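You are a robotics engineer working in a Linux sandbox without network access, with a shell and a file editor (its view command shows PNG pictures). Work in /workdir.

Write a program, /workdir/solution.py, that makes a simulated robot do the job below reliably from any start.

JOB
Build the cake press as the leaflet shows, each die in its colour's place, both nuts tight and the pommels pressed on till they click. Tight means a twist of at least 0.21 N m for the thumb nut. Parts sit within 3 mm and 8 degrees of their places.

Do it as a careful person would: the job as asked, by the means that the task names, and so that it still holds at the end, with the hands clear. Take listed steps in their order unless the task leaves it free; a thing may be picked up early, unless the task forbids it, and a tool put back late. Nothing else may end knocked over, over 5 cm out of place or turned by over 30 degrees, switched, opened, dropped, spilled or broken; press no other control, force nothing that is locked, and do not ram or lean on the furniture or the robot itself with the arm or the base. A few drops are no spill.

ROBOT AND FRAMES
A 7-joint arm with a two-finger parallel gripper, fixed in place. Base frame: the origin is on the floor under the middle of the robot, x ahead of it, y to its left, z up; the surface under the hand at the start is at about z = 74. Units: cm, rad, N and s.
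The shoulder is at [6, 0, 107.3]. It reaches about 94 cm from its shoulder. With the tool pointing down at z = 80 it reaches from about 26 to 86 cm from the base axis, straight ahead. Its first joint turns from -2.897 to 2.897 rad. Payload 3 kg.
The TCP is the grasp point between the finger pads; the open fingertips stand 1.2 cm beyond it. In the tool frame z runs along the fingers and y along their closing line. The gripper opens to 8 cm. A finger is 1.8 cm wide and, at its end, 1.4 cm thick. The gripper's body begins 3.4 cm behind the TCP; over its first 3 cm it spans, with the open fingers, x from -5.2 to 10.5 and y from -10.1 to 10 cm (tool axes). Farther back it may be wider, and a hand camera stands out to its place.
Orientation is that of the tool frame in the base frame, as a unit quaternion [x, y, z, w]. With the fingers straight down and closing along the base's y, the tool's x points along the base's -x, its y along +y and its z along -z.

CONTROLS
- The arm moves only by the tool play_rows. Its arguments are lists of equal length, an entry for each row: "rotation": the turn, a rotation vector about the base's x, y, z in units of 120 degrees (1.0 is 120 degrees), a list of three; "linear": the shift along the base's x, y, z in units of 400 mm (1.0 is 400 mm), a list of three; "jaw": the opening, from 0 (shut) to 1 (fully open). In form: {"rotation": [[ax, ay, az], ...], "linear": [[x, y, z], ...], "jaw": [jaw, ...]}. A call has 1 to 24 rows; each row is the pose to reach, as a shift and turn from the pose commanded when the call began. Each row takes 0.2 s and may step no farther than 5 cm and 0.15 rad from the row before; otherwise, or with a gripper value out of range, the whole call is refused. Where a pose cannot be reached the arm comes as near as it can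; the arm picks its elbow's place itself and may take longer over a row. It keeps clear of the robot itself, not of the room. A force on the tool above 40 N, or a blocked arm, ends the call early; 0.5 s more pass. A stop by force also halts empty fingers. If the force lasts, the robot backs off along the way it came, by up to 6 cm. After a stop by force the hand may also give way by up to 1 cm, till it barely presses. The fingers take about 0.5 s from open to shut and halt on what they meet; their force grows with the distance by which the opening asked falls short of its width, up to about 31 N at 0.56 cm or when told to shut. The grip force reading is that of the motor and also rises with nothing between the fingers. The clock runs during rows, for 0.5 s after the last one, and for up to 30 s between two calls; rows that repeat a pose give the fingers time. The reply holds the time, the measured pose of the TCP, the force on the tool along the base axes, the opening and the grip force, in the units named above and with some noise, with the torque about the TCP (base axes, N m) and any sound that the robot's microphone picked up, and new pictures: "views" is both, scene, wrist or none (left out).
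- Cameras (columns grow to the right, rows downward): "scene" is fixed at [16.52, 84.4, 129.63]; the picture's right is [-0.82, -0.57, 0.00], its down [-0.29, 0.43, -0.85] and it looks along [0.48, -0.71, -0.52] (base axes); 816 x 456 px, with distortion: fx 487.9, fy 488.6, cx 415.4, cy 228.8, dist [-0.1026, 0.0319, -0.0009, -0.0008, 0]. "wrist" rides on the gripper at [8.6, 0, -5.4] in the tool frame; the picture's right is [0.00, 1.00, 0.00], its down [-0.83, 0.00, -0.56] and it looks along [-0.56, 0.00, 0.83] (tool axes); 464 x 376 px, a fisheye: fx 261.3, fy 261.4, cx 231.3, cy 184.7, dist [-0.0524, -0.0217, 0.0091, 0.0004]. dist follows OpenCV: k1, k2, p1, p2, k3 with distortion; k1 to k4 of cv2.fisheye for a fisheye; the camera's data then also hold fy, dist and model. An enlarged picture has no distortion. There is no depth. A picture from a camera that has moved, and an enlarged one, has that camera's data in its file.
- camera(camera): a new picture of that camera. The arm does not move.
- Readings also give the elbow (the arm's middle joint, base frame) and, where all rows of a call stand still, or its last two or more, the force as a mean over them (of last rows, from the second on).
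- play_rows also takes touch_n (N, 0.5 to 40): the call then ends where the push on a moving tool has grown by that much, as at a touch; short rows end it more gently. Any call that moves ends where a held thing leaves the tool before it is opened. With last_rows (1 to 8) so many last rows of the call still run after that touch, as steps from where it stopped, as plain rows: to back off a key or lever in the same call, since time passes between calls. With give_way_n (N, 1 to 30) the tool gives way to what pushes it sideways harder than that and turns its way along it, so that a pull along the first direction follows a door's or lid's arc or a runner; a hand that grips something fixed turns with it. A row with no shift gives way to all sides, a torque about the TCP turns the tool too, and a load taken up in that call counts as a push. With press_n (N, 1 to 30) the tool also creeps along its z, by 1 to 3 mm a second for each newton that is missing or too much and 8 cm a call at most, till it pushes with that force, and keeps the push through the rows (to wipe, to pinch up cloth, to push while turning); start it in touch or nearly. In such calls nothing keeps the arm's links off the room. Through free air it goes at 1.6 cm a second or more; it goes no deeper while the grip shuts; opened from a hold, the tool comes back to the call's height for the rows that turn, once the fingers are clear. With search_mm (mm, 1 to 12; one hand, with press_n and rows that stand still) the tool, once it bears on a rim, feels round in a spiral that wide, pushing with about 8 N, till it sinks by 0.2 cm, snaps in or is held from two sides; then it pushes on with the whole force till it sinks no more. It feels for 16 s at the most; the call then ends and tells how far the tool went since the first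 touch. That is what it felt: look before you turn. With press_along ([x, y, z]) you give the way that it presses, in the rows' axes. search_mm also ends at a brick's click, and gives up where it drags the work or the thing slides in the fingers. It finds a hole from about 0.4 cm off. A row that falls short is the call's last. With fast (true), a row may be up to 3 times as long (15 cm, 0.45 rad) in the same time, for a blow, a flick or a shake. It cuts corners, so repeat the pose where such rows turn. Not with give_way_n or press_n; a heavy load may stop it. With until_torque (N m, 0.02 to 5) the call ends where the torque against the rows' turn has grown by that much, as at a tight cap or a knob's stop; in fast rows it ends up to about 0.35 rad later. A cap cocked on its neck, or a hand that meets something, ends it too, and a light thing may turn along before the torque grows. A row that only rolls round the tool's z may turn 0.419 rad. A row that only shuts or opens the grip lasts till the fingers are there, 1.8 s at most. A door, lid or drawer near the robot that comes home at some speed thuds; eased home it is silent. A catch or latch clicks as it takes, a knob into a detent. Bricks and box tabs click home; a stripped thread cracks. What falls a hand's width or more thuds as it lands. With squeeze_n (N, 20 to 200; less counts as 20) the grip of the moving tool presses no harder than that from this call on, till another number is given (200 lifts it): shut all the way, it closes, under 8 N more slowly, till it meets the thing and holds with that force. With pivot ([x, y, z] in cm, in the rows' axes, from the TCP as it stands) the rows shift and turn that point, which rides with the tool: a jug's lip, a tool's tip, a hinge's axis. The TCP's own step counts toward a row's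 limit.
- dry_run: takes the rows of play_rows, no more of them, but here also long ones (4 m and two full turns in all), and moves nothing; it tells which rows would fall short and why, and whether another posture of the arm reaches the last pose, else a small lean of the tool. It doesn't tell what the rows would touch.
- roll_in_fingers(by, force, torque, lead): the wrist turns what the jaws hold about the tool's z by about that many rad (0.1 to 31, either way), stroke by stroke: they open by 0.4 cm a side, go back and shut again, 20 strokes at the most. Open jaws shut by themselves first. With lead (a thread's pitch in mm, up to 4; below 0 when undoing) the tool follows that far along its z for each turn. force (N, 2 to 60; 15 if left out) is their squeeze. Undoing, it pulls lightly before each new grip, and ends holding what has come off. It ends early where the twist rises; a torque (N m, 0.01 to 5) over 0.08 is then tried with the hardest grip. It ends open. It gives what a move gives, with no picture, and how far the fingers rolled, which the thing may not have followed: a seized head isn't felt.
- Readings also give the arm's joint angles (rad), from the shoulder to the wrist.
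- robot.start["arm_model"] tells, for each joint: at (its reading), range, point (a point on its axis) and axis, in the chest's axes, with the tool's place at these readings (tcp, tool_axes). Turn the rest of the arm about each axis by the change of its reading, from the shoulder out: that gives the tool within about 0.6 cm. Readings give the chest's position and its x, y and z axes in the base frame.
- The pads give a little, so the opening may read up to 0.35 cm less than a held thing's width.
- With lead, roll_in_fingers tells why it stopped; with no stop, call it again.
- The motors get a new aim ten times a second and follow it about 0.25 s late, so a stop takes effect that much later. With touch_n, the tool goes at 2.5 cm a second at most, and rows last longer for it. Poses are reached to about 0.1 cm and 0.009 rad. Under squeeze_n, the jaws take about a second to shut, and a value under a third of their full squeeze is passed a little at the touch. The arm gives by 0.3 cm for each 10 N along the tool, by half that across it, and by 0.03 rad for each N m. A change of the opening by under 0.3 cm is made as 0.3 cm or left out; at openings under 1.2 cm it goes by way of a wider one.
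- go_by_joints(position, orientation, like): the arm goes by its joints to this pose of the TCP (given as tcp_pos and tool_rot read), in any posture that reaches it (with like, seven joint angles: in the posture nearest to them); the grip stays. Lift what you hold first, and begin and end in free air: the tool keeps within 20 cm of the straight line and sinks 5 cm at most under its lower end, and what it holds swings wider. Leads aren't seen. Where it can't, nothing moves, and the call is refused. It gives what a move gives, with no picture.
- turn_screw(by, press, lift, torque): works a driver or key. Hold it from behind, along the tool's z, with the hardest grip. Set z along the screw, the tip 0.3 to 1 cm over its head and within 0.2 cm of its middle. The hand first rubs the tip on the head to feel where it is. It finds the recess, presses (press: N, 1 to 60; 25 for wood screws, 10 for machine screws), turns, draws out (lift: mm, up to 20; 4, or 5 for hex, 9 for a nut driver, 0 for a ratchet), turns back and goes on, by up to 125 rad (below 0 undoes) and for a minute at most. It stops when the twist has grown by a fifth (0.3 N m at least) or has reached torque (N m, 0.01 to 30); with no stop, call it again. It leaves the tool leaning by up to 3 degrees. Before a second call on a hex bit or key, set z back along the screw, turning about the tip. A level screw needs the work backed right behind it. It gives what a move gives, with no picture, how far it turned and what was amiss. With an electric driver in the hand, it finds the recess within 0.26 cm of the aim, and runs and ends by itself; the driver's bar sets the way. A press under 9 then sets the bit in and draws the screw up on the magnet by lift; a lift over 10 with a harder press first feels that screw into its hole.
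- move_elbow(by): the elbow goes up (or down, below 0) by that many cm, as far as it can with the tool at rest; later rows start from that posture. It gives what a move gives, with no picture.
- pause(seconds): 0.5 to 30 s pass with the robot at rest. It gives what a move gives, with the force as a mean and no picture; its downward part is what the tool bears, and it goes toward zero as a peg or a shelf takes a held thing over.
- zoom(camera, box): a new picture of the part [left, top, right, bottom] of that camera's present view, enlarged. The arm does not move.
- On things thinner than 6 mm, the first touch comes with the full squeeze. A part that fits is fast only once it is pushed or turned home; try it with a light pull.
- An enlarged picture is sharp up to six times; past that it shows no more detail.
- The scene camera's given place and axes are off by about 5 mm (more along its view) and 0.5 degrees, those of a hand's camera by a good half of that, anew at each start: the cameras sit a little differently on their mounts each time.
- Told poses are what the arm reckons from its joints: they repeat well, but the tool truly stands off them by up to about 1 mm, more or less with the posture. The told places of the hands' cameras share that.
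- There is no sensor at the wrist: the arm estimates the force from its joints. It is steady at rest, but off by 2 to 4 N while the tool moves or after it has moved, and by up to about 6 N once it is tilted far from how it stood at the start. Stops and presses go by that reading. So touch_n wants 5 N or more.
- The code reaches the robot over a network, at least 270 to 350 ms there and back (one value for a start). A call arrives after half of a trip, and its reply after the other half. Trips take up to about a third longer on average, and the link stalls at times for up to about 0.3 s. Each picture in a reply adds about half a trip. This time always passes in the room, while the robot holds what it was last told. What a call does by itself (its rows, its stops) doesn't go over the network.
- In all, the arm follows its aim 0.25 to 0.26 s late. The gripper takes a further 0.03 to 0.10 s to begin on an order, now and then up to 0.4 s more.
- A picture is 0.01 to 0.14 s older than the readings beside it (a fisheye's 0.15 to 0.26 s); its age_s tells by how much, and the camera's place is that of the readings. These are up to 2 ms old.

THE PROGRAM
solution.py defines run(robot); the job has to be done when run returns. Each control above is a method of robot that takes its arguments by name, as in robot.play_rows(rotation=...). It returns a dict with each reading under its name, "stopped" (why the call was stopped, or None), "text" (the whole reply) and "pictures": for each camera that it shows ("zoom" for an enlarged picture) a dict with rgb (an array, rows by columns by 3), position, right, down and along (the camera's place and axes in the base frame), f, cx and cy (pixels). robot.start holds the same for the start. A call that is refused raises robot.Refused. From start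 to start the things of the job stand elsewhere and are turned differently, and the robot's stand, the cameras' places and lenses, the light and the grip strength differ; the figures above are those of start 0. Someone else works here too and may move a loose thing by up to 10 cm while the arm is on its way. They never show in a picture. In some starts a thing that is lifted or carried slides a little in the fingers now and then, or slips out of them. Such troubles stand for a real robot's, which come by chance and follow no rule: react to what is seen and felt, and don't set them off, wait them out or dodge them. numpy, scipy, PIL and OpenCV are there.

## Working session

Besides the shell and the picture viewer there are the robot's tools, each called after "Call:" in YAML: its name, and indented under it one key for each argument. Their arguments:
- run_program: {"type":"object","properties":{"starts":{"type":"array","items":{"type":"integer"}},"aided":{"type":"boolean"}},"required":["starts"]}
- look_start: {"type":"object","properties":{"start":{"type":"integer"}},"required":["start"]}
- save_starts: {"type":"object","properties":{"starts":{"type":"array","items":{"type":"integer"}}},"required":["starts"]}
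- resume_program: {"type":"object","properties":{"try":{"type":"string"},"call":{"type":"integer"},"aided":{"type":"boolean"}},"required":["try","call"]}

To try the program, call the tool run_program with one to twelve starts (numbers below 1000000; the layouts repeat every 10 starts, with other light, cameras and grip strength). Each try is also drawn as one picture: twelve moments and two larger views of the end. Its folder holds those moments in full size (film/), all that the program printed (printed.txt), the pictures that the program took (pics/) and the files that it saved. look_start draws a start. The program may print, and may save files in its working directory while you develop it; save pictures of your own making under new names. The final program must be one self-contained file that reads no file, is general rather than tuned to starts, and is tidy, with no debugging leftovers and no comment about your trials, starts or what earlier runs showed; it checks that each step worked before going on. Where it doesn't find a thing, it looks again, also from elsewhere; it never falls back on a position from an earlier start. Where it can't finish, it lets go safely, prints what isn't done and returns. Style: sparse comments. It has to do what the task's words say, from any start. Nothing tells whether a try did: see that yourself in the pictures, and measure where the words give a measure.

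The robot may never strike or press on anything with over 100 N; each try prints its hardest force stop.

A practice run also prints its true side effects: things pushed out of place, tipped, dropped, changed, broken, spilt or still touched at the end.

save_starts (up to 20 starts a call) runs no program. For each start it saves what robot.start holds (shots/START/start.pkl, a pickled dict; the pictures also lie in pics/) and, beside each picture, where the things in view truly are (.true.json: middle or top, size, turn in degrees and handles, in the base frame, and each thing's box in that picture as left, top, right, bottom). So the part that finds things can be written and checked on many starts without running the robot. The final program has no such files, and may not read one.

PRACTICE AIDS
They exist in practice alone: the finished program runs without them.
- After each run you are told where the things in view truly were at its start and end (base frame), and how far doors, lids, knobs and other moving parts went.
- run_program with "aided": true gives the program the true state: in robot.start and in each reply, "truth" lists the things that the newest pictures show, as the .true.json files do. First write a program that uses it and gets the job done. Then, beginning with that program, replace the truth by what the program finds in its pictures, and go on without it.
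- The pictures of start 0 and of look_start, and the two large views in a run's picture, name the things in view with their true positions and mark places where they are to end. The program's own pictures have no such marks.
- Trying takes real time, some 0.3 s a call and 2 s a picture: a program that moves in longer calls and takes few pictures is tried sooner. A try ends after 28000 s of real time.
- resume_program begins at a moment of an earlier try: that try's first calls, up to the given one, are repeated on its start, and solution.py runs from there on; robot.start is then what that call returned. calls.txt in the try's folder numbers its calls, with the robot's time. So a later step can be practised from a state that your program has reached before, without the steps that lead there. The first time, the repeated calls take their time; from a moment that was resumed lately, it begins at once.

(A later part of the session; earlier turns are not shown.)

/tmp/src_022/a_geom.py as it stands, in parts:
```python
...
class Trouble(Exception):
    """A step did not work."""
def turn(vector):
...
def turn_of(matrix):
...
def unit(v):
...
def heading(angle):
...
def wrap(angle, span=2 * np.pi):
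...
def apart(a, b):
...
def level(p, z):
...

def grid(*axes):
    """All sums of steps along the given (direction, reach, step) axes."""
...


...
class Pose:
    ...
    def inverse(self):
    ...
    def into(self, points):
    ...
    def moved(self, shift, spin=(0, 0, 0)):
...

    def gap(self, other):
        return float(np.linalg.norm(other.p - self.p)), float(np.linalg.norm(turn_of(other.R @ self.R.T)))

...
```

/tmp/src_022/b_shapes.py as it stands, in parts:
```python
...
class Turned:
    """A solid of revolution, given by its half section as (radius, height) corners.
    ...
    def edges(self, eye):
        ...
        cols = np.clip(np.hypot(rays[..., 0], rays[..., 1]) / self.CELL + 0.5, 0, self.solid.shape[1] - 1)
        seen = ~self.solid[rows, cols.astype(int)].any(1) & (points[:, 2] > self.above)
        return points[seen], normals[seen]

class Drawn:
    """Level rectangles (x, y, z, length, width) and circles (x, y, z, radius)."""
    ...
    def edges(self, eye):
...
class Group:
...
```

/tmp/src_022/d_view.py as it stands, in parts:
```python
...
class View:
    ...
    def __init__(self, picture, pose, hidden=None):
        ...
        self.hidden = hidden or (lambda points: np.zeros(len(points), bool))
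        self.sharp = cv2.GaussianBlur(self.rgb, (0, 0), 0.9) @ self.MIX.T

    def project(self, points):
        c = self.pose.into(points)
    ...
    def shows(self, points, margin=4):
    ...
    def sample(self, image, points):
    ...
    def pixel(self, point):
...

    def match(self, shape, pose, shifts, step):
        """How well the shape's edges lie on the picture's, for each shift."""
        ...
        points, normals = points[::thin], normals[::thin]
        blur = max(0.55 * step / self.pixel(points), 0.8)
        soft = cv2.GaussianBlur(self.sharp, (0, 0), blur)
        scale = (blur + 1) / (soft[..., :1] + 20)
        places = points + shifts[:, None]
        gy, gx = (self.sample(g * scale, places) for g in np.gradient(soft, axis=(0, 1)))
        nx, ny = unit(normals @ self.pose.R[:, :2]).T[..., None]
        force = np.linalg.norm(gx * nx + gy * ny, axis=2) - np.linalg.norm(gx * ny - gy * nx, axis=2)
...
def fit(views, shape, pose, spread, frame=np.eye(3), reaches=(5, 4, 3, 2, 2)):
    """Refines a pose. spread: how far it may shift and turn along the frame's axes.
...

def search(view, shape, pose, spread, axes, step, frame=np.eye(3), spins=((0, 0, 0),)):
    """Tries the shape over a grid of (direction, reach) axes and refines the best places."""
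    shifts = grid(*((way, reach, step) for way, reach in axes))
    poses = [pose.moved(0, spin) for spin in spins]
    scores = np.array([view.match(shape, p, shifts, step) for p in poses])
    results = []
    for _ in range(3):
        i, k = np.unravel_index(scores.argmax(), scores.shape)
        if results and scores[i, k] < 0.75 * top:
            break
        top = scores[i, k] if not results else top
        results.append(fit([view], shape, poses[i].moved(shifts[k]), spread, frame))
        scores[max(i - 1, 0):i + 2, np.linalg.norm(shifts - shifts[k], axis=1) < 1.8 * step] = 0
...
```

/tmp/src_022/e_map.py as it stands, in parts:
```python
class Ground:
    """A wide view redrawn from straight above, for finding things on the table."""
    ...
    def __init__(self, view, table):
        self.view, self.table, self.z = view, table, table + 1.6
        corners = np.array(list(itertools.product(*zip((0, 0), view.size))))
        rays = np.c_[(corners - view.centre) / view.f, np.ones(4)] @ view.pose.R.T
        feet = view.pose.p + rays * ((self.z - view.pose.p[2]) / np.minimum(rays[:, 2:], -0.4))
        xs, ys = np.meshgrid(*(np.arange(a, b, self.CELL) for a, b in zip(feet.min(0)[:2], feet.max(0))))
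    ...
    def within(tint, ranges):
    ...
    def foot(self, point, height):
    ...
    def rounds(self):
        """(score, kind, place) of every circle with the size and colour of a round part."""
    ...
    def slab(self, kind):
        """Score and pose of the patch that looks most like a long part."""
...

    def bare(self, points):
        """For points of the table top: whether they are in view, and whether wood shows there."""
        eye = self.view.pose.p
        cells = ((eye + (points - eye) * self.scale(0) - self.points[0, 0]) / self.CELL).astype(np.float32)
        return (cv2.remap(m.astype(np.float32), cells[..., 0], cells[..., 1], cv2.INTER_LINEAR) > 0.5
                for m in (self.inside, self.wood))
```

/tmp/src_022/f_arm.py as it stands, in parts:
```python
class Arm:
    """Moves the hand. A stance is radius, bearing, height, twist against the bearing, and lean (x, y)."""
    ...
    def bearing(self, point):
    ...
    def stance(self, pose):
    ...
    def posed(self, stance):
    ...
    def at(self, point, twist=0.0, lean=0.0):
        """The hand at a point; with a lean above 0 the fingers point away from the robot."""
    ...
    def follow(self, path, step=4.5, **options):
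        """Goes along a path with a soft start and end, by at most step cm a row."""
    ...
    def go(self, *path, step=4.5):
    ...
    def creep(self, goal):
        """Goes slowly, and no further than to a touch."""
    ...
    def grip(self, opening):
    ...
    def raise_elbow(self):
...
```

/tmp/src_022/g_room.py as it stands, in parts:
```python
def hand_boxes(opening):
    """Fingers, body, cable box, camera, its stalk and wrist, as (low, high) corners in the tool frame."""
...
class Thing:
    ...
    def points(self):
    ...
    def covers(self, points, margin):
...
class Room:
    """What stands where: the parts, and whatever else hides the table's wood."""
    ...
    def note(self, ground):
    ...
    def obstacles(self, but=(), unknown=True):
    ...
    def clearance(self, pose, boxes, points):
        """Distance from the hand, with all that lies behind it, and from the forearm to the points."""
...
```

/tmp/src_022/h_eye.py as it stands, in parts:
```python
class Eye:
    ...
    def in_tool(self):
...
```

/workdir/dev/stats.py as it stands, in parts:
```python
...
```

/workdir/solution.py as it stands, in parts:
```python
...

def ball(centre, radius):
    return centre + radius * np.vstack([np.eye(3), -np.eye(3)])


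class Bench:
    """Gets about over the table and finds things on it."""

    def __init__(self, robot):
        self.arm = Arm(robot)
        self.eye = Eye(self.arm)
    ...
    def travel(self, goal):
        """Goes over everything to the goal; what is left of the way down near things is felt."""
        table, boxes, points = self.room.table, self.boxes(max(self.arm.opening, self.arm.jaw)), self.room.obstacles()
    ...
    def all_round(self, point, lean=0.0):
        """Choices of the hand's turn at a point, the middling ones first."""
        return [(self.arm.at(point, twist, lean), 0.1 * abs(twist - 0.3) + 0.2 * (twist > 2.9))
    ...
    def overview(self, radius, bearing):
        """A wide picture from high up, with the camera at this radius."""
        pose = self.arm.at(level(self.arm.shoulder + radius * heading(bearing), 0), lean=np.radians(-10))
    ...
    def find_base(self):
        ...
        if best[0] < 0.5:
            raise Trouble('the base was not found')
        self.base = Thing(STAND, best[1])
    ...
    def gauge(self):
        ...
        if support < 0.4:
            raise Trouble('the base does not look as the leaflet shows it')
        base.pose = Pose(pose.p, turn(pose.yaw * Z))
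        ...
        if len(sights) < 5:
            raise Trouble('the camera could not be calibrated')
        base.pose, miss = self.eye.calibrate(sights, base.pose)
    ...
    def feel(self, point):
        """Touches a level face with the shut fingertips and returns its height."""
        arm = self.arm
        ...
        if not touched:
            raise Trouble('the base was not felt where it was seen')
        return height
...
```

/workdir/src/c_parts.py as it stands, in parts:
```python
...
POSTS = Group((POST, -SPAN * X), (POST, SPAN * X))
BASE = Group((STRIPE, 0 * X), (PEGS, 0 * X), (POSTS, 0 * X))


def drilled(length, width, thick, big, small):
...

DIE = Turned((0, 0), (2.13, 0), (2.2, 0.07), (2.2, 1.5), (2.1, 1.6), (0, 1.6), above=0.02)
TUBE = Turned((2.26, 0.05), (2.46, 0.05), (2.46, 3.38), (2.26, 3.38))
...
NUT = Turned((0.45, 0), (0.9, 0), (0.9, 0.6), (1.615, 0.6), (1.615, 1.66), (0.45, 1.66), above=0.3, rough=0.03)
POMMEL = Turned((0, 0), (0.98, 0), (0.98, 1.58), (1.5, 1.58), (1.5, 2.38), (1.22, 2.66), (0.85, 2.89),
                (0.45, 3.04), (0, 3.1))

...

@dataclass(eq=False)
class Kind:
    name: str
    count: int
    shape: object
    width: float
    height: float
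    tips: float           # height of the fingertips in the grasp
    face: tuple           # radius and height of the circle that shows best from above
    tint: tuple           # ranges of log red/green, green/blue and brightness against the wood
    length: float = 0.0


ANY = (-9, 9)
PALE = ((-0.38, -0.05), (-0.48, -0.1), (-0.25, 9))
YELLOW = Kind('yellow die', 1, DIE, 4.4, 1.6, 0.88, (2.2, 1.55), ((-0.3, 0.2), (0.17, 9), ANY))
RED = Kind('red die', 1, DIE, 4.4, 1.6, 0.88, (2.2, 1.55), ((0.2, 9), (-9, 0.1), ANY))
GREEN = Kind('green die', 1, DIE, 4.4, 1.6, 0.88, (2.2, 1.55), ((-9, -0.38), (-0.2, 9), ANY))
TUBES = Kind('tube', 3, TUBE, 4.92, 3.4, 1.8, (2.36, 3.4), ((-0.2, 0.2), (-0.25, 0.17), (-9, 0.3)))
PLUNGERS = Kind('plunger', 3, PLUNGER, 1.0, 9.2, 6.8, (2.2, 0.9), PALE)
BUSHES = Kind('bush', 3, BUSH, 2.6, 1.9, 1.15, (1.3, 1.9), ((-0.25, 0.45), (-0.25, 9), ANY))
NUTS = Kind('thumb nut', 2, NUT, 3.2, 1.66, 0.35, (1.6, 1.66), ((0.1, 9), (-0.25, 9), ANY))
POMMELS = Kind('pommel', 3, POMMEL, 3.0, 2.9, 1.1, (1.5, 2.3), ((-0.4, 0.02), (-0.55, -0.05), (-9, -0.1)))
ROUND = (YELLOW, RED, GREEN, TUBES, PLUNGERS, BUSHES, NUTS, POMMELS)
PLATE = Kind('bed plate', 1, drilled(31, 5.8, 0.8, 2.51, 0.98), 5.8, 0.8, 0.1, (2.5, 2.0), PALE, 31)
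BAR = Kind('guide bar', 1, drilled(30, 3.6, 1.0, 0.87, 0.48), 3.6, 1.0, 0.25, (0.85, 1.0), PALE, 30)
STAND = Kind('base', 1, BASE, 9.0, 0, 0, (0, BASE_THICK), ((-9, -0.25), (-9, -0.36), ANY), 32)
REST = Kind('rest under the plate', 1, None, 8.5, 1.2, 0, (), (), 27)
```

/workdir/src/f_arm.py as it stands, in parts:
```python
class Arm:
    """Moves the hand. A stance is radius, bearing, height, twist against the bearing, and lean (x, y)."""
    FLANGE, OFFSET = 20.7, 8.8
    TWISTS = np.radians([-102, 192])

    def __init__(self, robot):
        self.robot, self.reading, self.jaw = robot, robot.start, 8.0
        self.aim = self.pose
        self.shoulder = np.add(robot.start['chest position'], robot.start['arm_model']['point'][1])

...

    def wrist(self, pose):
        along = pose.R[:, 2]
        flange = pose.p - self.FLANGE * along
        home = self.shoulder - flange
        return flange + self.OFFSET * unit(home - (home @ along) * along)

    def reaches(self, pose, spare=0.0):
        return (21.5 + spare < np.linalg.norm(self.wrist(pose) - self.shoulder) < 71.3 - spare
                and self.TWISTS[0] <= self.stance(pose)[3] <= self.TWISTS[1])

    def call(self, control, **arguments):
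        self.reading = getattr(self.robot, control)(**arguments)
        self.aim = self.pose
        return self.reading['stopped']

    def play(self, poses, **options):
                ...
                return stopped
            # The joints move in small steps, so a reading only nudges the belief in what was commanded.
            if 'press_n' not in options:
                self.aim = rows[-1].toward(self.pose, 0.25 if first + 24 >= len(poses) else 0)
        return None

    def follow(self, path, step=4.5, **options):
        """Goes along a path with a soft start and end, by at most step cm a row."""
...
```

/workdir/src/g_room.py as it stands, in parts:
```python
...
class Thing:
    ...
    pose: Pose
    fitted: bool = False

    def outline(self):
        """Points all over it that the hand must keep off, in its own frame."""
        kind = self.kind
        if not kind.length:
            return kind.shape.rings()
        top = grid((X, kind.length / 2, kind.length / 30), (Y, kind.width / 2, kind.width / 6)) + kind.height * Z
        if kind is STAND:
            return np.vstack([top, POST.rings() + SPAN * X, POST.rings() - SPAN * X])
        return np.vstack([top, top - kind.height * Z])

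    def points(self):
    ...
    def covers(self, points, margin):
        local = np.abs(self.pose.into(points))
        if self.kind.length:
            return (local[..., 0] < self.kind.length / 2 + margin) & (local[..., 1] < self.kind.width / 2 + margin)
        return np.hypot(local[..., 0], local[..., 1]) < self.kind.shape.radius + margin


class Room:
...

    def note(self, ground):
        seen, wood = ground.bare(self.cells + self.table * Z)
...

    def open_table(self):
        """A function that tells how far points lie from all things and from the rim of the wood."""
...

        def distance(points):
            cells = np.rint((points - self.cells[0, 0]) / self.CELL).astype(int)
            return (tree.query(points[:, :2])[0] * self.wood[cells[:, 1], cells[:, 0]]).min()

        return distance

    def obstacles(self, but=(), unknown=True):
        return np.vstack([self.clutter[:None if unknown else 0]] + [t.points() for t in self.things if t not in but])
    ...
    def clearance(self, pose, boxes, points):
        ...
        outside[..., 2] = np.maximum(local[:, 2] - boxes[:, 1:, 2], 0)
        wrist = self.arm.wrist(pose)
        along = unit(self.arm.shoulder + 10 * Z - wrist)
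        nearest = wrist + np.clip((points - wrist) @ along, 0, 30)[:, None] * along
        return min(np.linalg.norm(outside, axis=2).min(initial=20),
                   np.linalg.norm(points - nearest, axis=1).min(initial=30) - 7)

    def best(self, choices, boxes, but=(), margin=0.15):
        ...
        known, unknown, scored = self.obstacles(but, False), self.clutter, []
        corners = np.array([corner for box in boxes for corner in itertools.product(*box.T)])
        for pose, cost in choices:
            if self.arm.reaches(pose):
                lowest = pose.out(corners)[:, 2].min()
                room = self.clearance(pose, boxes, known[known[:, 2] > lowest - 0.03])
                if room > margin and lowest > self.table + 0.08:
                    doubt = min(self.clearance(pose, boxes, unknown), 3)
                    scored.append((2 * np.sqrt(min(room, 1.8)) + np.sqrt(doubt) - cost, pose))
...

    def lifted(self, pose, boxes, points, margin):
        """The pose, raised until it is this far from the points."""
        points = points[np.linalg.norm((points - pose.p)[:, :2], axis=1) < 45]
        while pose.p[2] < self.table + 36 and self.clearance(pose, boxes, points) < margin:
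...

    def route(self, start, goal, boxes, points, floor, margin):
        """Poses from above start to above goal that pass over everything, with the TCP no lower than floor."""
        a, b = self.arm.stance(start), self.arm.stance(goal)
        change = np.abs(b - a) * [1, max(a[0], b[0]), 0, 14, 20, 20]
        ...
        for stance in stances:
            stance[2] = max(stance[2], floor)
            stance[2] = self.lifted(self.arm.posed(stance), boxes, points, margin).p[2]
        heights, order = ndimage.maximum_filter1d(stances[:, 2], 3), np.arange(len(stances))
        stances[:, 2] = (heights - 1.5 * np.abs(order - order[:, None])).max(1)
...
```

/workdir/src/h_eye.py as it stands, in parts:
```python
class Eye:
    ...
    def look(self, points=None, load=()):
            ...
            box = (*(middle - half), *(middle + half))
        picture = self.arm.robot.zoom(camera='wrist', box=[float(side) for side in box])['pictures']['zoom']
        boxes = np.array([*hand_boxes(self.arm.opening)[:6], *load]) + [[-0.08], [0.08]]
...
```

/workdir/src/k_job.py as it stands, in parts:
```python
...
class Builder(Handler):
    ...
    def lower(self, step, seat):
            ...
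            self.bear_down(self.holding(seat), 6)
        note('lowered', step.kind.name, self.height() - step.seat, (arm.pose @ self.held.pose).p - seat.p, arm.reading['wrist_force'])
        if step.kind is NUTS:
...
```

```bash
cd /workdir; python - <<'E'
def edit(p,*pairs):
    s=open(p).read()
    for a,b in pairs:
        assert s.count(a)==1,(p,a,s.count(a))
        s=s.replace(a,b)
    open(p,'w').write(s)

edit('src/b_shapes.py',
("""    Only what lies above the given height shows; rough is how far the real thing is from round.\"\"\"""",
 """    From over it, only what lies above the given height shows; rough is how far the real thing is from round.\"\"\""""),
("""        seen = ~self.solid[rows, cols.astype(int)].any(1) & (points[:, 2] > self.above)
""","""        seen = ~self.solid[rows, cols.astype(int)].any(1) & ((points[:, 2] > self.above) | (eye[2] < 0))
"""))

s=open('src/c_parts.py').read()
s=s[:s.index('@dataclass')]+'''@dataclass(eq=False)
class Kind:
    name: str
    count: int
    shape: object
    width: float
    height: float
    tips: float           # height of the fingertips in the grasp
    face: tuple           # radius and height of the circle that shows best from above
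    tint: tuple           # ranges of log red/green, green/blue and brightness against the wood
    rests: tuple = (0,)   # the tilts, in degrees, at which it can lie on the table
    waist: float = 0.0    # where along its axis it is taken when it has fallen over
    length: float = 0.0

    def resting(self, place, R):
        """Its pose when, turned by R, it lies with its middle over a place."""
        section = np.array([(self.length / 2, 0)]) if self.length else self.shape.section
        lift = (section @ [np.hypot(*R[:2, 2]), -R[2, 2]]).max()
        return Pose(level(place - self.height / 2 * R[:, 2], place[2] + lift), R)


def die(colour, tint):
    return Kind(f'{colour} die', 1, DIE, 4.4, 1.6, 0.88, (2.2, 1.55), tint, (0, 90, 180), 1.6)


ANY = (-9, 9)
PALE = ((-0.38, -0.05), (-0.48, -0.1), (-0.25, 9))
YELLOW = die('yellow', ((-0.3, 0.2), (0.17, 9), ANY))
RED = die('red', ((0.2, 9), (-9, 0.1), ANY))
GREEN = die('green', ((-9, -0.38), (-0.2, 9), ANY))
TUBES = Kind('tube', 3, TUBE, 4.92, 3.4, 1.8, (2.36, 3.4), ((-0.2, 0.2), (-0.25, 0.17), (-9, 0.3)), (0, 90), 2.6)
PLUNGERS = Kind('plunger', 3, PLUNGER, 1.0, 9.2, 6.8, (2.2, 0.9), PALE, (0, 102), 7.0)
BUSHES = Kind('bush', 3, BUSH, 2.6, 1.9, 1.15, (1.3, 1.9), ((-0.25, 0.45), (-0.25, 9), ANY), (0, 63, 90, 180), 1.75)
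NUTS = Kind('thumb nut', 2, NUT, 3.2, 1.66, 0.35, (1.6, 1.66), ((0.1, 9), (-0.25, 9), ANY), (0, 40, 90, 180), 1.65)
POMMELS = Kind('pommel', 3, POMMEL, 3.0, 2.9, 1.1, (1.5, 2.3), ((-0.4, 0.02), (-0.55, -0.05), (-9, -0.1)),
               (0, 72, 90, 135, 180), 2.0)
ROUND = (YELLOW, RED, GREEN, TUBES, PLUNGERS, BUSHES, NUTS, POMMELS)
PLATE = Kind('bed plate', 1, drilled(31, 5.8, 0.8, 2.51, 0.98), 5.8, 0.8, 0.1, (2.5, 2.0), PALE, length=31)
BAR = Kind('guide bar', 1, drilled(30, 3.6, 1.0, 0.87, 0.48), 3.6, 1.0, 0.25, (0.85, 1.0), PALE, length=30)
STAND = Kind('base', 1, BASE, 9.0, 0, 0, (0, BASE_THICK), ((-9, -0.25), (-9, -0.36), ANY), length=32)
REST = Kind('rest under the plate', 1, None, 8.5, 1.2, 0, (), (), length=27)
'''
open('src/c_parts.py','w').write(s)
edit('src/c_parts.py',
("DIE = Turned((0, 0), (2.13, 0),","DIE = Turned((0, 0.7), (0.55, 0.7), (0.55, 0), (2.13, 0),"),
("""POMMEL = Turned((0, 0), (0.98, 0), (0.98, 1.58), (1.5, 1.58), (1.5, 2.38), (1.22, 2.66), (0.85, 2.89),
                (0.45, 3.04), (0, 3.1))""",
"""POMMEL = Turned((0, 1.2), (0.55, 1.2), (0.55, 0), (0.98, 0), (0.98, 1.24), (1.5, 1.59), (1.5, 2.39), (1.15, 2.68),
                (0.6, 2.9), (0, 2.97))"""),
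("BASE = Group((STRIPE, 0 * X), (PEGS, 0 * X), (POSTS, 0 * X))\n","BASE = Group((STRIPE, 0 * X), (PEGS, 0 * X), (POSTS, 0 * X))\nBASE_RIM = Group((STRIPE, 0 * X), (Drawn([(0, 0, 0, 32, 9)]), 0 * X))\n"))

edit('src/a_geom.py',
("""    def gap(self, other):""","""    def spun(self, reach, step, axis=Z):
        return [self.moved(0, spin) for spin in grid((axis, reach, step))]

    def gap(self, other):"""),
("""def grid(*axes):""","""def ball(centre, radius):
    return centre + radius * np.vstack([np.eye(3), -np.eye(3)])


def corners(boxes):
    return np.array([corner for box in boxes for corner in itertools.product(*np.transpose(box))])


def grid(*axes):"""))

edit('src/d_view.py',
("""        self.sharp = cv2.GaussianBlur(self.rgb, (0, 0), 0.9) @ self.MIX.T
""","""        self.sharp = cv2.GaussianBlur(self.rgb, (0, 0), 0.9) @ self.MIX.T
        self.blurred = {}
"""),
("""    def match(self, shape, pose, shifts, step):""","""    def slopes(self, blur):
        if blur not in self.blurred:
            soft = cv2.GaussianBlur(self.sharp, (0, 0), blur)
            self.blurred[blur] = [g * (blur + 1) / (soft[..., :1] + 20) for g in np.gradient(soft, axis=(0, 1))]
        return self.blurred[blur]

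    def match(self, shape, pose, shifts, step):"""),
("""        blur = max(0.55 * step / self.pixel(points), 0.8)
        soft = cv2.GaussianBlur(self.sharp, (0, 0), blur)
        scale = (blur + 1) / (soft[..., :1] + 20)
        places = points + shifts[:, None]
        gy, gx = (self.sample(g * scale, places) for g in np.gradient(soft, axis=(0, 1)))
""","""        blur = max(round(0.55 * step / self.pixel(points), 1), 0.8)
        places = points + shifts[:, None]
        gy, gx = (self.sample(slope, places) for slope in self.slopes(blur))
"""),
("""def search(view, shape, pose, spread, axes, step, frame=np.eye(3), spins=((0, 0, 0),)):
    \"\"\"Tries the shape over a grid of (direction, reach) axes and refines the best places.\"\"\"
    shifts = grid(*((way, reach, step) for way, reach in axes))
    poses = [pose.moved(0, spin) for spin in spins]
    scores = np.array([view.match(shape, p, shifts, step) for p in poses])
    results = []
""","""def search(view, shape, poses, spread, axes, step, frame=np.eye(3)):
    \"\"\"Tries the poses over a grid of (direction, reach) axes and refines the best places.\"\"\"
    shifts = grid(*((way, reach, step) for way, reach in axes))
    scores = np.array([view.match(shape, pose, shifts, step) for pose in poses])
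    results, top = [], scores.max()
"""),
("""        if results and scores[i, k] < 0.75 * top:
            break
        top = scores[i, k] if not results else top
""","""        if scores[i, k] < 0.75 * top:
            break
"""))

edit('src/e_map.py',
("""        corners = np.array(list(itertools.product(*zip((0, 0), view.size))))
        rays = np.c_[(corners - view.centre) / view.f, np.ones(4)] @ view.pose.R.T
""","""        rays = np.c_[(corners([((0, 0), view.size)]) - view.centre) / view.f, np.ones(4)] @ view.pose.R.T
"""),
("""    def bare(self, points):
        \"\"\"For points of the table top: whether they are in view, and whether wood shows there.\"\"\"
        eye = self.view.pose.p
        cells = ((eye + (points - eye) * self.scale(0) - self.points[0, 0]) / self.CELL).astype(np.float32)
        return (cv2.remap(m.astype(np.float32), cells[..., 0], cells[..., 1], cv2.INTER_LINEAR) > 0.5
                for m in (self.inside, self.wood))
""","""    def cells(self, points):
        eye = self.view.pose.p
        drawn = eye + (points - eye) * self.scale(points[..., 2:] - self.table)
        return ((drawn - self.points[0, 0])[..., :2] / self.CELL).astype(np.float32)

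    def bare(self, points):
        \"\"\"For points of the table top: whether they are in view, and whether wood shows there.\"\"\"
        cells = self.cells(points)
        return (cv2.remap(m.astype(np.float32), cells, None, cv2.INTER_LINEAR) > 0.5 for m in (self.inside, self.wood))

    def patches(self, kind, where, known):
        \"\"\"Places of patches, of about a part's colour, that are neither wood nor one of the known things.\"\"\"
        odd = (self.inside & ~self.wood & where).astype(np.uint8)
        for thing in known:
            hull = cv2.convexHull(self.cells(thing.points())).astype(np.int32)
            cv2.polylines(cv2.fillConvexPoly(odd, hull, 0), [hull], True, 0, 5)
        labels, count = ndimage.label(ndimage.binary_dilation(odd, iterations=3))
        coloured, places = self.within(self.tint, kind.tint) | (kind is TUBES), []
        for label in range(1, count + 1):
            patch = (labels == label) & (odd > 0)
            middle = self.points[patch].mean(0)
            if 0.8 < patch.sum() * self.CELL ** 2 < 45 and coloured[patch].mean() > 0.2:
                places += [self.foot(middle, 1.3)] * (not self.view.hidden(middle[None])[0])
        return places
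"""))

edit('src/f_arm.py',
("""    FLANGE, OFFSET = 20.7, 8.8
""","""    UPPER_ARM, FOREARM, CRANK, OFFSET, FLANGE = 32.7, 39.3, 0.212, 8.8, 20.7
"""),
("""        self.aim = self.pose
        self.shoulder""","""        self.aim, self.loaded, self.sounds, self.shunned = self.pose, False, '', []
        self.shoulder"""),
("""    def wrist(self, pose):
        along = pose.R[:, 2]
        flange = pose.p - self.FLANGE * along
        home = self.shoulder - flange
        return flange + self.OFFSET * unit(home - (home @ along) * along)

    def reaches(self, pose, spare=0.0):
        return (21.5 + spare < np.linalg.norm(self.wrist(pose) - self.shoulder) < 71.3 - spare
                and self.TWISTS[0] <= self.stance(pose)[3] <= self.TWISTS[1])

    def call(self, control, **arguments):
        self.reading = getattr(self.robot, control)(**arguments)
        self.aim = self.pose
        return self.reading['stopped']
""","""    def posture(self, pose):
        \"\"\"With the elbow up: the wrist's centre, the forearm's direction, and that from the wrist to the tool's axis.\"\"\"
        along = pose.R[:, 2]
        wrist = flange = pose.p - self.FLANGE * along
        for _ in range(4):
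            line = wrist - self.shoulder
            span, ahead = np.linalg.norm(line), unit(level(line, 0))
            cosine = (span ** 2 + self.FOREARM ** 2 - self.UPPER_ARM ** 2) / (2 * span * self.FOREARM)
            slope = np.arcsin(line[2] / span) - np.arccos(min(cosine, 1)) - self.CRANK
            forearm = ahead * np.cos(slope) + Z * np.sin(slope)
            out = unit(forearm - (forearm @ along) * along)
            out *= np.copysign(1, out @ ahead)
            wrist = flange - self.OFFSET * out
        return wrist, forearm, out

    def reaches(self, pose, spare=0.0):
        wrist, forearm, out = self.posture(pose)
        x, y, _ = -out @ pose.R
        twists = np.array([self.stance(pose)[3], np.arctan2(y, x)])
        return (21.5 + spare < np.linalg.norm(wrist - self.shoulder) < 71.3 - spare
                and (np.abs(wrap(twists - self.TWISTS.mean())) < np.ptp(self.TWISTS) / 2).all()
                and (pose.R[2, 2] < -0.995 or forearm @ out > 0.2)
                and not any(np.less(pose.gap(bad), (1.5, 0.3)).all() for bad in self.shunned))

    def ask(self, control, **arguments):
        try:
            return getattr(self.robot, control)(**arguments)
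        except self.robot.Refused as refusal:
            raise Trouble(f'{control} was refused: {refusal}') from None

    def call(self, control, **arguments):
        self.reading = self.ask(control, **arguments)
        self.aim = self.pose
        self.sounds += str(self.reading.get('heard', ''))
        if self.loaded and (self.opening < 0.4 or 'left the tool' in str(self.reading['stopped'])):
            self.loaded = False
            raise Trouble('the part slipped out of the fingers')
        return self.reading['stopped']
"""),
("""            # The joints move in small steps, so a reading only nudges the belief in what was commanded.
            if 'press_n' not in options:
                self.aim""","""            if 'press_n' not in options:
                if np.greater(self.pose.gap(rows[-1]), (1.0, 0.07)).any():
                    return 'it fell short'
                # The joints move in small steps, so a reading only nudges the belief in what was commanded.
                self.aim"""))

edit('src/g_room.py',
("""    fitted: bool = False

""","""    fitted: bool = False
    stray: bool = False   # it may have fallen or been knocked, so it may lie any way up

    @property
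    def middle(self):
        return self.pose.out(self.kind.height / 2 * Z)

    @property
    def fallen(self):
        return self.pose.tilt > 0.3

"""),
("""        local = np.abs(self.pose.into(points))
        if self.kind.length:
            return (local[..., 0] < self.kind.length / 2 + margin) & (local[..., 1] < self.kind.width / 2 + margin)
        return np.hypot(local[..., 0], local[..., 1]) < self.kind.shape.radius + margin
""","""        kind = self.kind
        if kind.length:
            local = np.abs(self.pose.into(points))
            return (local[..., 0] < kind.length / 2 + margin) & (local[..., 1] < kind.width / 2 + margin)
        reach = max(kind.shape.radius, kind.height / 2 * np.sin(self.pose.tilt))
        return np.linalg.norm((points - self.middle)[..., :2], axis=-1) < reach + margin
"""),
("""    def note(self, ground):""","""    def learn(self, ground):"""),
("""    def open_table(self):""","""    def wooden(self, points):
        cells = np.rint((points - self.cells[0, 0]) / self.CELL).astype(int).clip(0, len(self.cells) - 1)
        return self.wood[cells[..., 1], cells[..., 0]]

    def open_table(self):"""),
("""
        def distance(points):
            cells = np.rint((points - self.cells[0, 0]) / self.CELL).astype(int)
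            return (tree.query(points[:, :2])[0] * self.wood[cells[:, 1], cells[:, 0]]).min()

        return distance
""","""        return lambda points: (tree.query(points[:, :2])[0] * self.wooden(points)).min()
"""),
("""        wrist = self.arm.wrist(pose)
        along = unit(self.arm.shoulder + 10 * Z - wrist)
        nearest = wrist + np.clip((points - wrist) @ along, 0, 30)[:, None] * along
        return min(np.linalg.norm(outside, axis=2).min(initial=20),
                   np.linalg.norm(points - nearest, axis=1).min(initial=30) - 7)
""","""        wrist, forearm, _ = self.arm.posture(pose)
        nearest = wrist + np.clip((points - wrist) @ forearm, -30, 0)[:, None] * forearm
        return min(np.linalg.norm(outside, axis=2).min(initial=20),
                   np.linalg.norm(points - nearest, axis=1).min(initial=30) - 8)
"""),
("""        corners = np.array([corner for box in boxes for corner in itertools.product(*box.T)])
        for pose, cost in choices:
            if self.arm.reaches(pose):
                lowest = pose.out(corners)[:, 2].min()
                room = self.clearance(pose, boxes, known[known[:, 2] > lowest - 0.03])
                if room > margin and lowest > self.table + 0.08:
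""","""        hull = corners(boxes)
        for pose, cost in choices:
            lowest = pose.out(hull)[:, 2].min()
            if lowest > self.table + 0.08 and self.arm.reaches(pose):
                room = self.clearance(pose, boxes, known[known[:, 2] > lowest - 0.03])
                if room > margin:
"""),
("""    def lifted(self, pose, boxes, points, margin):
        \"\"\"The pose, raised until it is this far from the points.\"\"\"
        points""","""    def lifted(self, pose, boxes, points, margin, floor=0.0):
        \"\"\"The pose, raised until the boxes are margin from the points and floor above the table.\"\"\"
        pose = pose.moved(max(self.table + floor - pose.out(corners(boxes))[:, 2].min(), 0) * Z)
        points"""),
("""    def route(self, start, goal, boxes, points, floor, margin):
        \"\"\"Poses from above start to above goal that pass over everything, with the TCP no lower than floor.\"\"\"
""","""    def route(self, start, goal, boxes, points, margin, floor):
        \"\"\"Poses from above start to above goal that pass over everything.\"\"\"
"""),
("""            stance[2] = max(stance[2], floor)
            stance[2] = self.lifted(self.arm.posed(stance), boxes, points, margin).p[2]
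""","""            stance[2] = self.lifted(self.arm.posed(stance), boxes, points, margin, floor).p[2]
"""))

edit('src/h_eye.py',
("""self.arm.robot.zoom(camera='wrist', box""","""self.arm.ask('zoom', camera='wrist', box"""))
E
cat > src/i_bench.py <<'E'


class Bench:
    """Gets about over the table and finds things on it."""

    def __init__(self, robot):
        self.arm = Arm(robot)
        self.eye = Eye(self.arm)
        self.room = Room(self.arm, 74.0)
        self.base = self.held = None
        self.surveyed = False

    def load(self):
        return [(self.held.points().min(0), self.held.points().max(0))] if self.held else []

    def boxes(self):
        return np.array([*hand_boxes(max(self.arm.opening, self.arm.jaw)), *self.load()])

    def travel(self, goal):
        """Goes over everything to the goal; what is left of the way down near things is felt."""
        limits = self.boxes(), self.room.obstacles(), 2.0, 5.0 if self.held else 11.3
        near = self.room.lifted(goal, *limits)
        self.arm.go(*self.room.route(self.arm.aim, goal, *limits), near, step=3.0 if self.held else 4.5)
        if near.p[2] > goal.p[2] + 0.01:
            self.arm.creep(goal)

    def all_round(self, point):
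        """Choices of the hand's turn at a point, the middling ones first."""
        return [(self.arm.at(point, twist), 0.1 * abs(twist - 0.3) + 0.2 * (twist > 2.9))
                for twist in np.radians(np.arange(-100, 191, 5))]

    def wide_view(self, pose):
        self.travel(pose)
        self.arm.raise_elbow()
        return Ground(self.eye.look(), self.room.table)

    def overview(self, radius, bearing):
        """A wide picture from high up, with the camera at this radius."""
        pose = self.arm.at(level(self.arm.shoulder + radius * heading(bearing), 0), lean=np.radians(-10))
        return self.wide_view(pose.moved(level(pose.p, self.room.table + 45) - pose.out(self.eye.in_tool.p)))

    def look_over(self, place):
        """A wide picture of the table round a place."""
        arm, room = self.arm, self.room
        radius = np.clip(apart(place, arm.shoulder) - 9, 30, 72)
        spot = level(arm.shoulder + radius * heading(arm.bearing(place)), room.table + 27)
        return self.wide_view(room.lifted(arm.at(spot), self.boxes(), room.obstacles(), 3))

    def tour(self, shift=0.0):
        """The places from which overviews show the whole table."""
        middle = self.arm.bearing(self.base.pose.p) + shift
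        return [(radius, middle + np.radians(angle))
                for radius, angles in ((27, (-50, 0, 50)), (58, (56, 28, 0, -28, -56))) for angle in angles]

    def find_base(self):
        start, best = np.clip(self.arm.bearing(self.arm.pose.p), -0.9, 0.9) * 0.6, (0.0, None)
        self.arm.go(self.arm.pose.moved(max(self.room.table + 38 - self.arm.pose.p[2], 0) * Z))
        for radius, step in itertools.product((50, 30), (0, -1, 1, -2, 2, -3, 3)):
            ground = self.overview(radius, start + 0.5 * step * (1 if start > 0 else -1))
            best = max(best, ground.slab(STAND), key=lambda found: found[0])
            if best[0] > 0.75:
                break
        if best[0] < 0.5:
            raise Trouble('the base was not found')
        self.base = Thing(STAND, best[1])
        self.room.things = [self.base]

    def see_base(self, shape, pose, reach, spin):
        view = self.eye.look(Thing(STAND, pose).points())
        return view, *search(view, shape, pose.spun(spin, 0.012), [1, 1, 0.5, 0.01, 0.01, 0.03],
                             [(X, reach), (Y, reach)], 0.15)

    def gauge(self):
        """Finds the base, feels how high it is, and calibrates the camera on it."""
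        self.find_base()
        arm, base = self.arm, self.base
        self.travel(arm.at(base.pose.p - 4 * heading(arm.bearing(base.pose.p)) + 32 * Z))
        sights = [self.see_base(BASE, base.pose.moved(0, spin * Z), 1.5, 0.048) for spin in (0, np.pi)]
        _, pose, support = max(sights, key=lambda sight: sight[2])
        if support < 0.4:
            raise Trouble('the base does not look as the leaflet shows it')
        base.pose = Pose(pose.p, turn(pose.yaw * Z))
        base.pose.p[2] = self.feel(base.pose.out([0, 2.5, 0]))
        self.room.table = base.pose.p[2] - BASE_THICK
        sights = []
        for twist, along, height in ((-90, 0, 19), (-45, 6, 28), (0, -9, 19), (0, 9, 19), (0, 0, 32),
                                     (45, -6, 28), (90, 0, 19), (135, 6, 24), (180, -6, 19)):
            goal = arm.at(base.pose.out([along, 0, height]), np.radians(twist))
            goal = goal.moved(3 * goal.R[:, 0])
            if arm.reaches(goal, 1):
                self.travel(goal)
                view, pose, support = self.see_base(BASE, base.pose, 0.9, 0.012)
                sights += [(view, pose)] * (support > 0.45)
        if len(sights) < 5:
            raise Trouble('the camera could not be calibrated')
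        base.pose, miss = self.eye.calibrate(sights, base.pose)
        note('calibrated', len(sights), miss, self.eye.in_tool.p, np.degrees(turn_of(self.eye.mount.R)), base.pose.p, np.degrees(base.pose.yaw))

    def feel(self, point):
        """Touches a level face with the shut fingertips and returns its height."""
        arm = self.arm
        goal = self.room.best(self.all_round(point + 1.4 * Z), hand_boxes(0))
        if not goal:
            raise Trouble('the base is out of reach')
        arm.grip(0)
        self.travel(goal.moved(0.8 * Z))
        touched = arm.follow([goal.moved(-1.0 * Z)], 0.08, touch_n=5)
        height = arm.pose.p[2] - 1.2
        note('feel', touched, arm.pose.p, arm.reading['wrist_force'], point)
        arm.go(goal.moved(4 * Z))
        arm.jaw = 8.0
        if not touched:
            raise Trouble('the base was not felt where it was seen')
        return height

    def follow_base(self):
        """Finds the base anew, in case it has been shifted with what is on it."""
        arm, old = self.arm, self.base.pose
        _, pose = self.overview(max(apart(old.p, arm.shoulder) - 14, 27), arm.bearing(old.p)).slab(STAND)
        if not pose or apart(pose.p, old.p) > 15:
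            raise Trouble('the base was not found again')
        pose, views = Pose(level(pose.p, old.p[2]), turn(wrap(pose.yaw - old.yaw, np.pi) * Z) @ old.R), []
        for twist, reach, spin in ((0, 1.8, 0.06), (np.pi, 0.45, 0.012)):
            goal = arm.at(pose.p + 26 * Z, twist)
            self.travel(goal.moved(3 * goal.R[:, 0]))
            view, pose, _ = self.see_base(BASE_RIM, pose, reach, spin)
            pose = Pose(level(pose.p, old.p[2]), turn(pose.yaw * Z))
            views.append(view)
        pose, support = fit(views, BASE_RIM, pose, [1, 1, 0, 0, 0, 0.03])
        note('base again', support, pose.p - old.p, np.degrees(pose.yaw - old.yaw))
        if support < 0.4:
            raise Trouble('the base was not found again')
        if np.greater(pose.gap(old), (0.08, 0.006)).any():
            for thing in self.room.things:
                if thing.fitted or thing is self.base:
                    thing.pose = pose @ old.inverse() @ thing.pose

    def inspect(self, kinds, place):
        """Looks closely at a place on the table and returns the part that is there, or None.
        At first all parts stand upright; one that turns up later may lie any way up."""
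        stray = self.surveyed
        reach = max(1.5, kinds[0].height / 3) if stray else 0.9
        extent = np.vstack([ball(place + k.height / 2 * Z, 0.9 + k.shape.radius) for k in kinds]
                           + [ball(place + k.height * Z, 1.4) for k in kinds]
                           + [ball(place + Z, reach + max(k.shape.radius, k.height / 2)) for k in kinds if stray])
        view, fits = self.eye.look(extent), []
        for kind in kinds:
            for tilt in kind.rests if stray else (0,):
                count = int(14 * max(kind.shape.radius, kind.height / 2)) + 6 if tilt % 180 else 1
                poses = [kind.resting(place, turn(2 * np.pi * i / count * Z) @ turn(np.radians(tilt) * Y))
                         for i in range(count)]
                pose, support = search(view, kind.shape, poses, [1, 1, 0.08, 0, 0, 0.2], [(X, reach), (Y, reach)],
                                       reach / 9)
                evidence = (support - 0.45) * len(view.edges(kind.shape, pose)[0])
                fits.append((evidence, support, Thing(kind, pose, stray=stray)))
        note('inspect', place, [(f[2].kind.name, round(np.degrees(f[2].pose.tilt)), round(f[1], 2), round(f[0])) for f in fits])
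        evidence, _, thing = max(fits, key=lambda f: f[0])
        return thing if evidence > 0 else None

    def missing(self, kind):
        return sum(thing.kind is kind for thing in self.room.things) < kind.count

    def take_stock(self, ground):
        """Brings the room up to date with a wide picture."""
        room, things, tried = self.room, self.room.things, []
        for kind in filter(self.missing, (PLATE, BAR)):
            score, pose = ground.slab(kind)
            things += [Thing(kind, pose)] * (score > 0.72)
        sightings = ground.rounds()
        for thing in [t for t in things if t.kind in ROUND and not t.fitted and not t.stray]:
            there = any(kind is thing.kind and apart(place, thing.pose.p) < 1 for _, kind, place in sightings)
            if not there and ground.view.shows(thing.points(), 12).all():
                things.remove(thing)
                things += filter(None, [self.inspect([thing.kind], thing.pose.p)])
        for score, _, place in sightings:
            if score > 0.52 and not any(t.covers(place, 0.3) for t in things) and all(apart(place, p) > 2 for p in tried):
                tried.append(place)
                kinds = list(dict.fromkeys(k for s, k, p in sightings if apart(p, place) < 1.2 and s > score - 0.15))
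                things += filter(None, [self.inspect(kinds, place)])
        for kind in filter(self.missing, ROUND if self.surveyed else ()):
            for place in ground.patches(kind, room.wooden(ground.points), things):
                thing = self.missing(kind) and self.inspect([kind], place)
                if thing and not any(apart(thing.middle, t.middle) < 1.5 for t in things):
                    things.append(thing)
        room.learn(ground)

    def survey(self):
        for shift in (0, 0.25):
            for stop in self.tour(shift) if any(map(self.missing, (*ROUND, PLATE, BAR))) else ():
                self.take_stock(self.overview(*stop))
        self.surveyed = True
E
```

```text
(no output)
```

```bash
cd /workdir; grep -h 'inspect' runs/023_start1/log.txt | grep -E '\[6[67]\.[0-9]+ 5[56]'; cat runs/02[23]*/log.txt | grep inspect | python -c "
import sys,re,collections
d=collections.defaultdict(list)
for l in sys.stdin:
    m=re.findall(r'\[([a-z ]+) ([\d.]+)\]',l); k,v=max(m,key=lambda x:float(x[1])); d[k].append(round(float(v),2))
for k in d: print(k,sorted(d[k]))
"; cat dev/det2.py
```

```text
#49 inspect [67.597 56.514 73.99] [[bush 0.438] [pommel 0.464]]
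plunger [0.86, 0.89, 0.89, 0.9, 0.91, 0.93, 0.93, 0.93, 0.93, 0.94, 0.94, 0.94, 0.95, 0.95, 0.95]
bush [0.03, 0.04, 0.46, 0.48, 0.52, 0.54, 0.63, 0.64, 0.66, 0.69, 0.69, 0.71, 0.72, 0.75, 0.76, 0.76, 0.82, 0.84, 0.84, 0.84, 0.85, 0.96]
red die [0.71, 0.75, 0.78, 0.98, 0.98]
tube [0.57, 0.6, 0.62, 0.64, 0.64, 0.64, 0.8, 0.82, 0.82, 0.83, 0.86, 0.86, 0.89, 0.89, 0.91]
green die [0.67, 0.69, 0.76, 0.81, 0.82]
thumb nut [0.67, 0.71, 0.73, 0.73, 0.74, 0.75, 0.8, 0.83, 0.83, 0.94, 0.95]
yellow die [0.72, 0.78, 0.82, 0.83, 0.87]
pommel [0.37, 0.44, 0.46, 0.83, 0.91, 0.91, 0.94, 0.95, 0.95, 0.95, 0.95, 0.96, 0.96, 0.96, 0.96, 0.97, 0.97, 0.98, 0.99]
from common import *
from stats import truth
import time
def do(st):
    S=pickle.load(open(f'../runs/005_start{st}/shots.pkl','rb'))[:8]; tr=truth(st)
    xs,ys=np.meshgrid(np.arange(105,5,-.2),np.arange(80,-85,-.2),indexing='ij'); P=np.dstack([xs,ys,0*xs+74.])
    out=np.zeros(xs.shape+(3,),np.uint8); best=np.full(xs.shape,1e9); seen=np.zeros(xs.shape,bool); wood=seen.copy()
    F=[];L={k:(0,None) for k in(STAND,PLATE,BAR)}
    for s in S:
        v=View(s,told(s)); g=Ground(v,74.); F+=g.rounds()
        for k in L: L[k]=max(L[k],g.slab(k),key=lambda r:r[0])
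        a,b=g.bare(P); seen|=a; wood|=b
        d=np.linalg.norm(P-s['position'],axis=2); m=a&(d<best); best[m]=d[m]; out[m]=v.sample(v.rgb,P)[m]
    out[seen&~wood]=out[seen&~wood]*.6+[100,0,100]
    F.sort(key=lambda f:-f[0]); K=[]
    for f in F:
        if not any(apart(f[2],k[2])<1.2 and f[1] is k[1] for k in K): K.append(f)
    px=lambda p:(int((80-p[1])/.2),int((105-p[0])/.2))
    for sc,k,p in K:
        cv2.circle(out,px(p),int(k.face[0]/.2)+2,(0,255,255),1); cv2.putText(out,f'{k.name[:2]}{int(sc*100)}',(px(p)[0]+12,px(p)[1]+(10 if k in(BUSHES,TUBES) else 0)),0,.4,(255,255,255),1)
    cv2.circle(out,px([6,0]),int(79.5/.2),(0,255,0),1)
    msg=''
    for k,(sc,p) in L.items():
        t=[t for t in tr if k.name in t['name']][0]; msg+=f" {k.name} {sc:.2f} {apart(p.p,t['centre']):.1f} {wrap(np.degrees(p.yaw)-t['yaw'],180):.0f}"
    miss=[t['name'] for t in tr if t['size'][0]<6 and not any(apart(t['centre'],p)<1.2 and k.name.split()[-1] in t['name'] and (k.count>1 or k.name.split()[0] in t['name']) for _,k,p in K)]
    print(st,msg,len(K),'miss',miss,[sum(k is q[1] for q in K) for k in ROUND],flush=True)
    return out
t=time.time(); O=[do(k) for k in range(10)]; print(time.time()-t)
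montage(O[:4],'/tmp/m0.png',2); montage(O[4:],'/tmp/m1.png',2)
```

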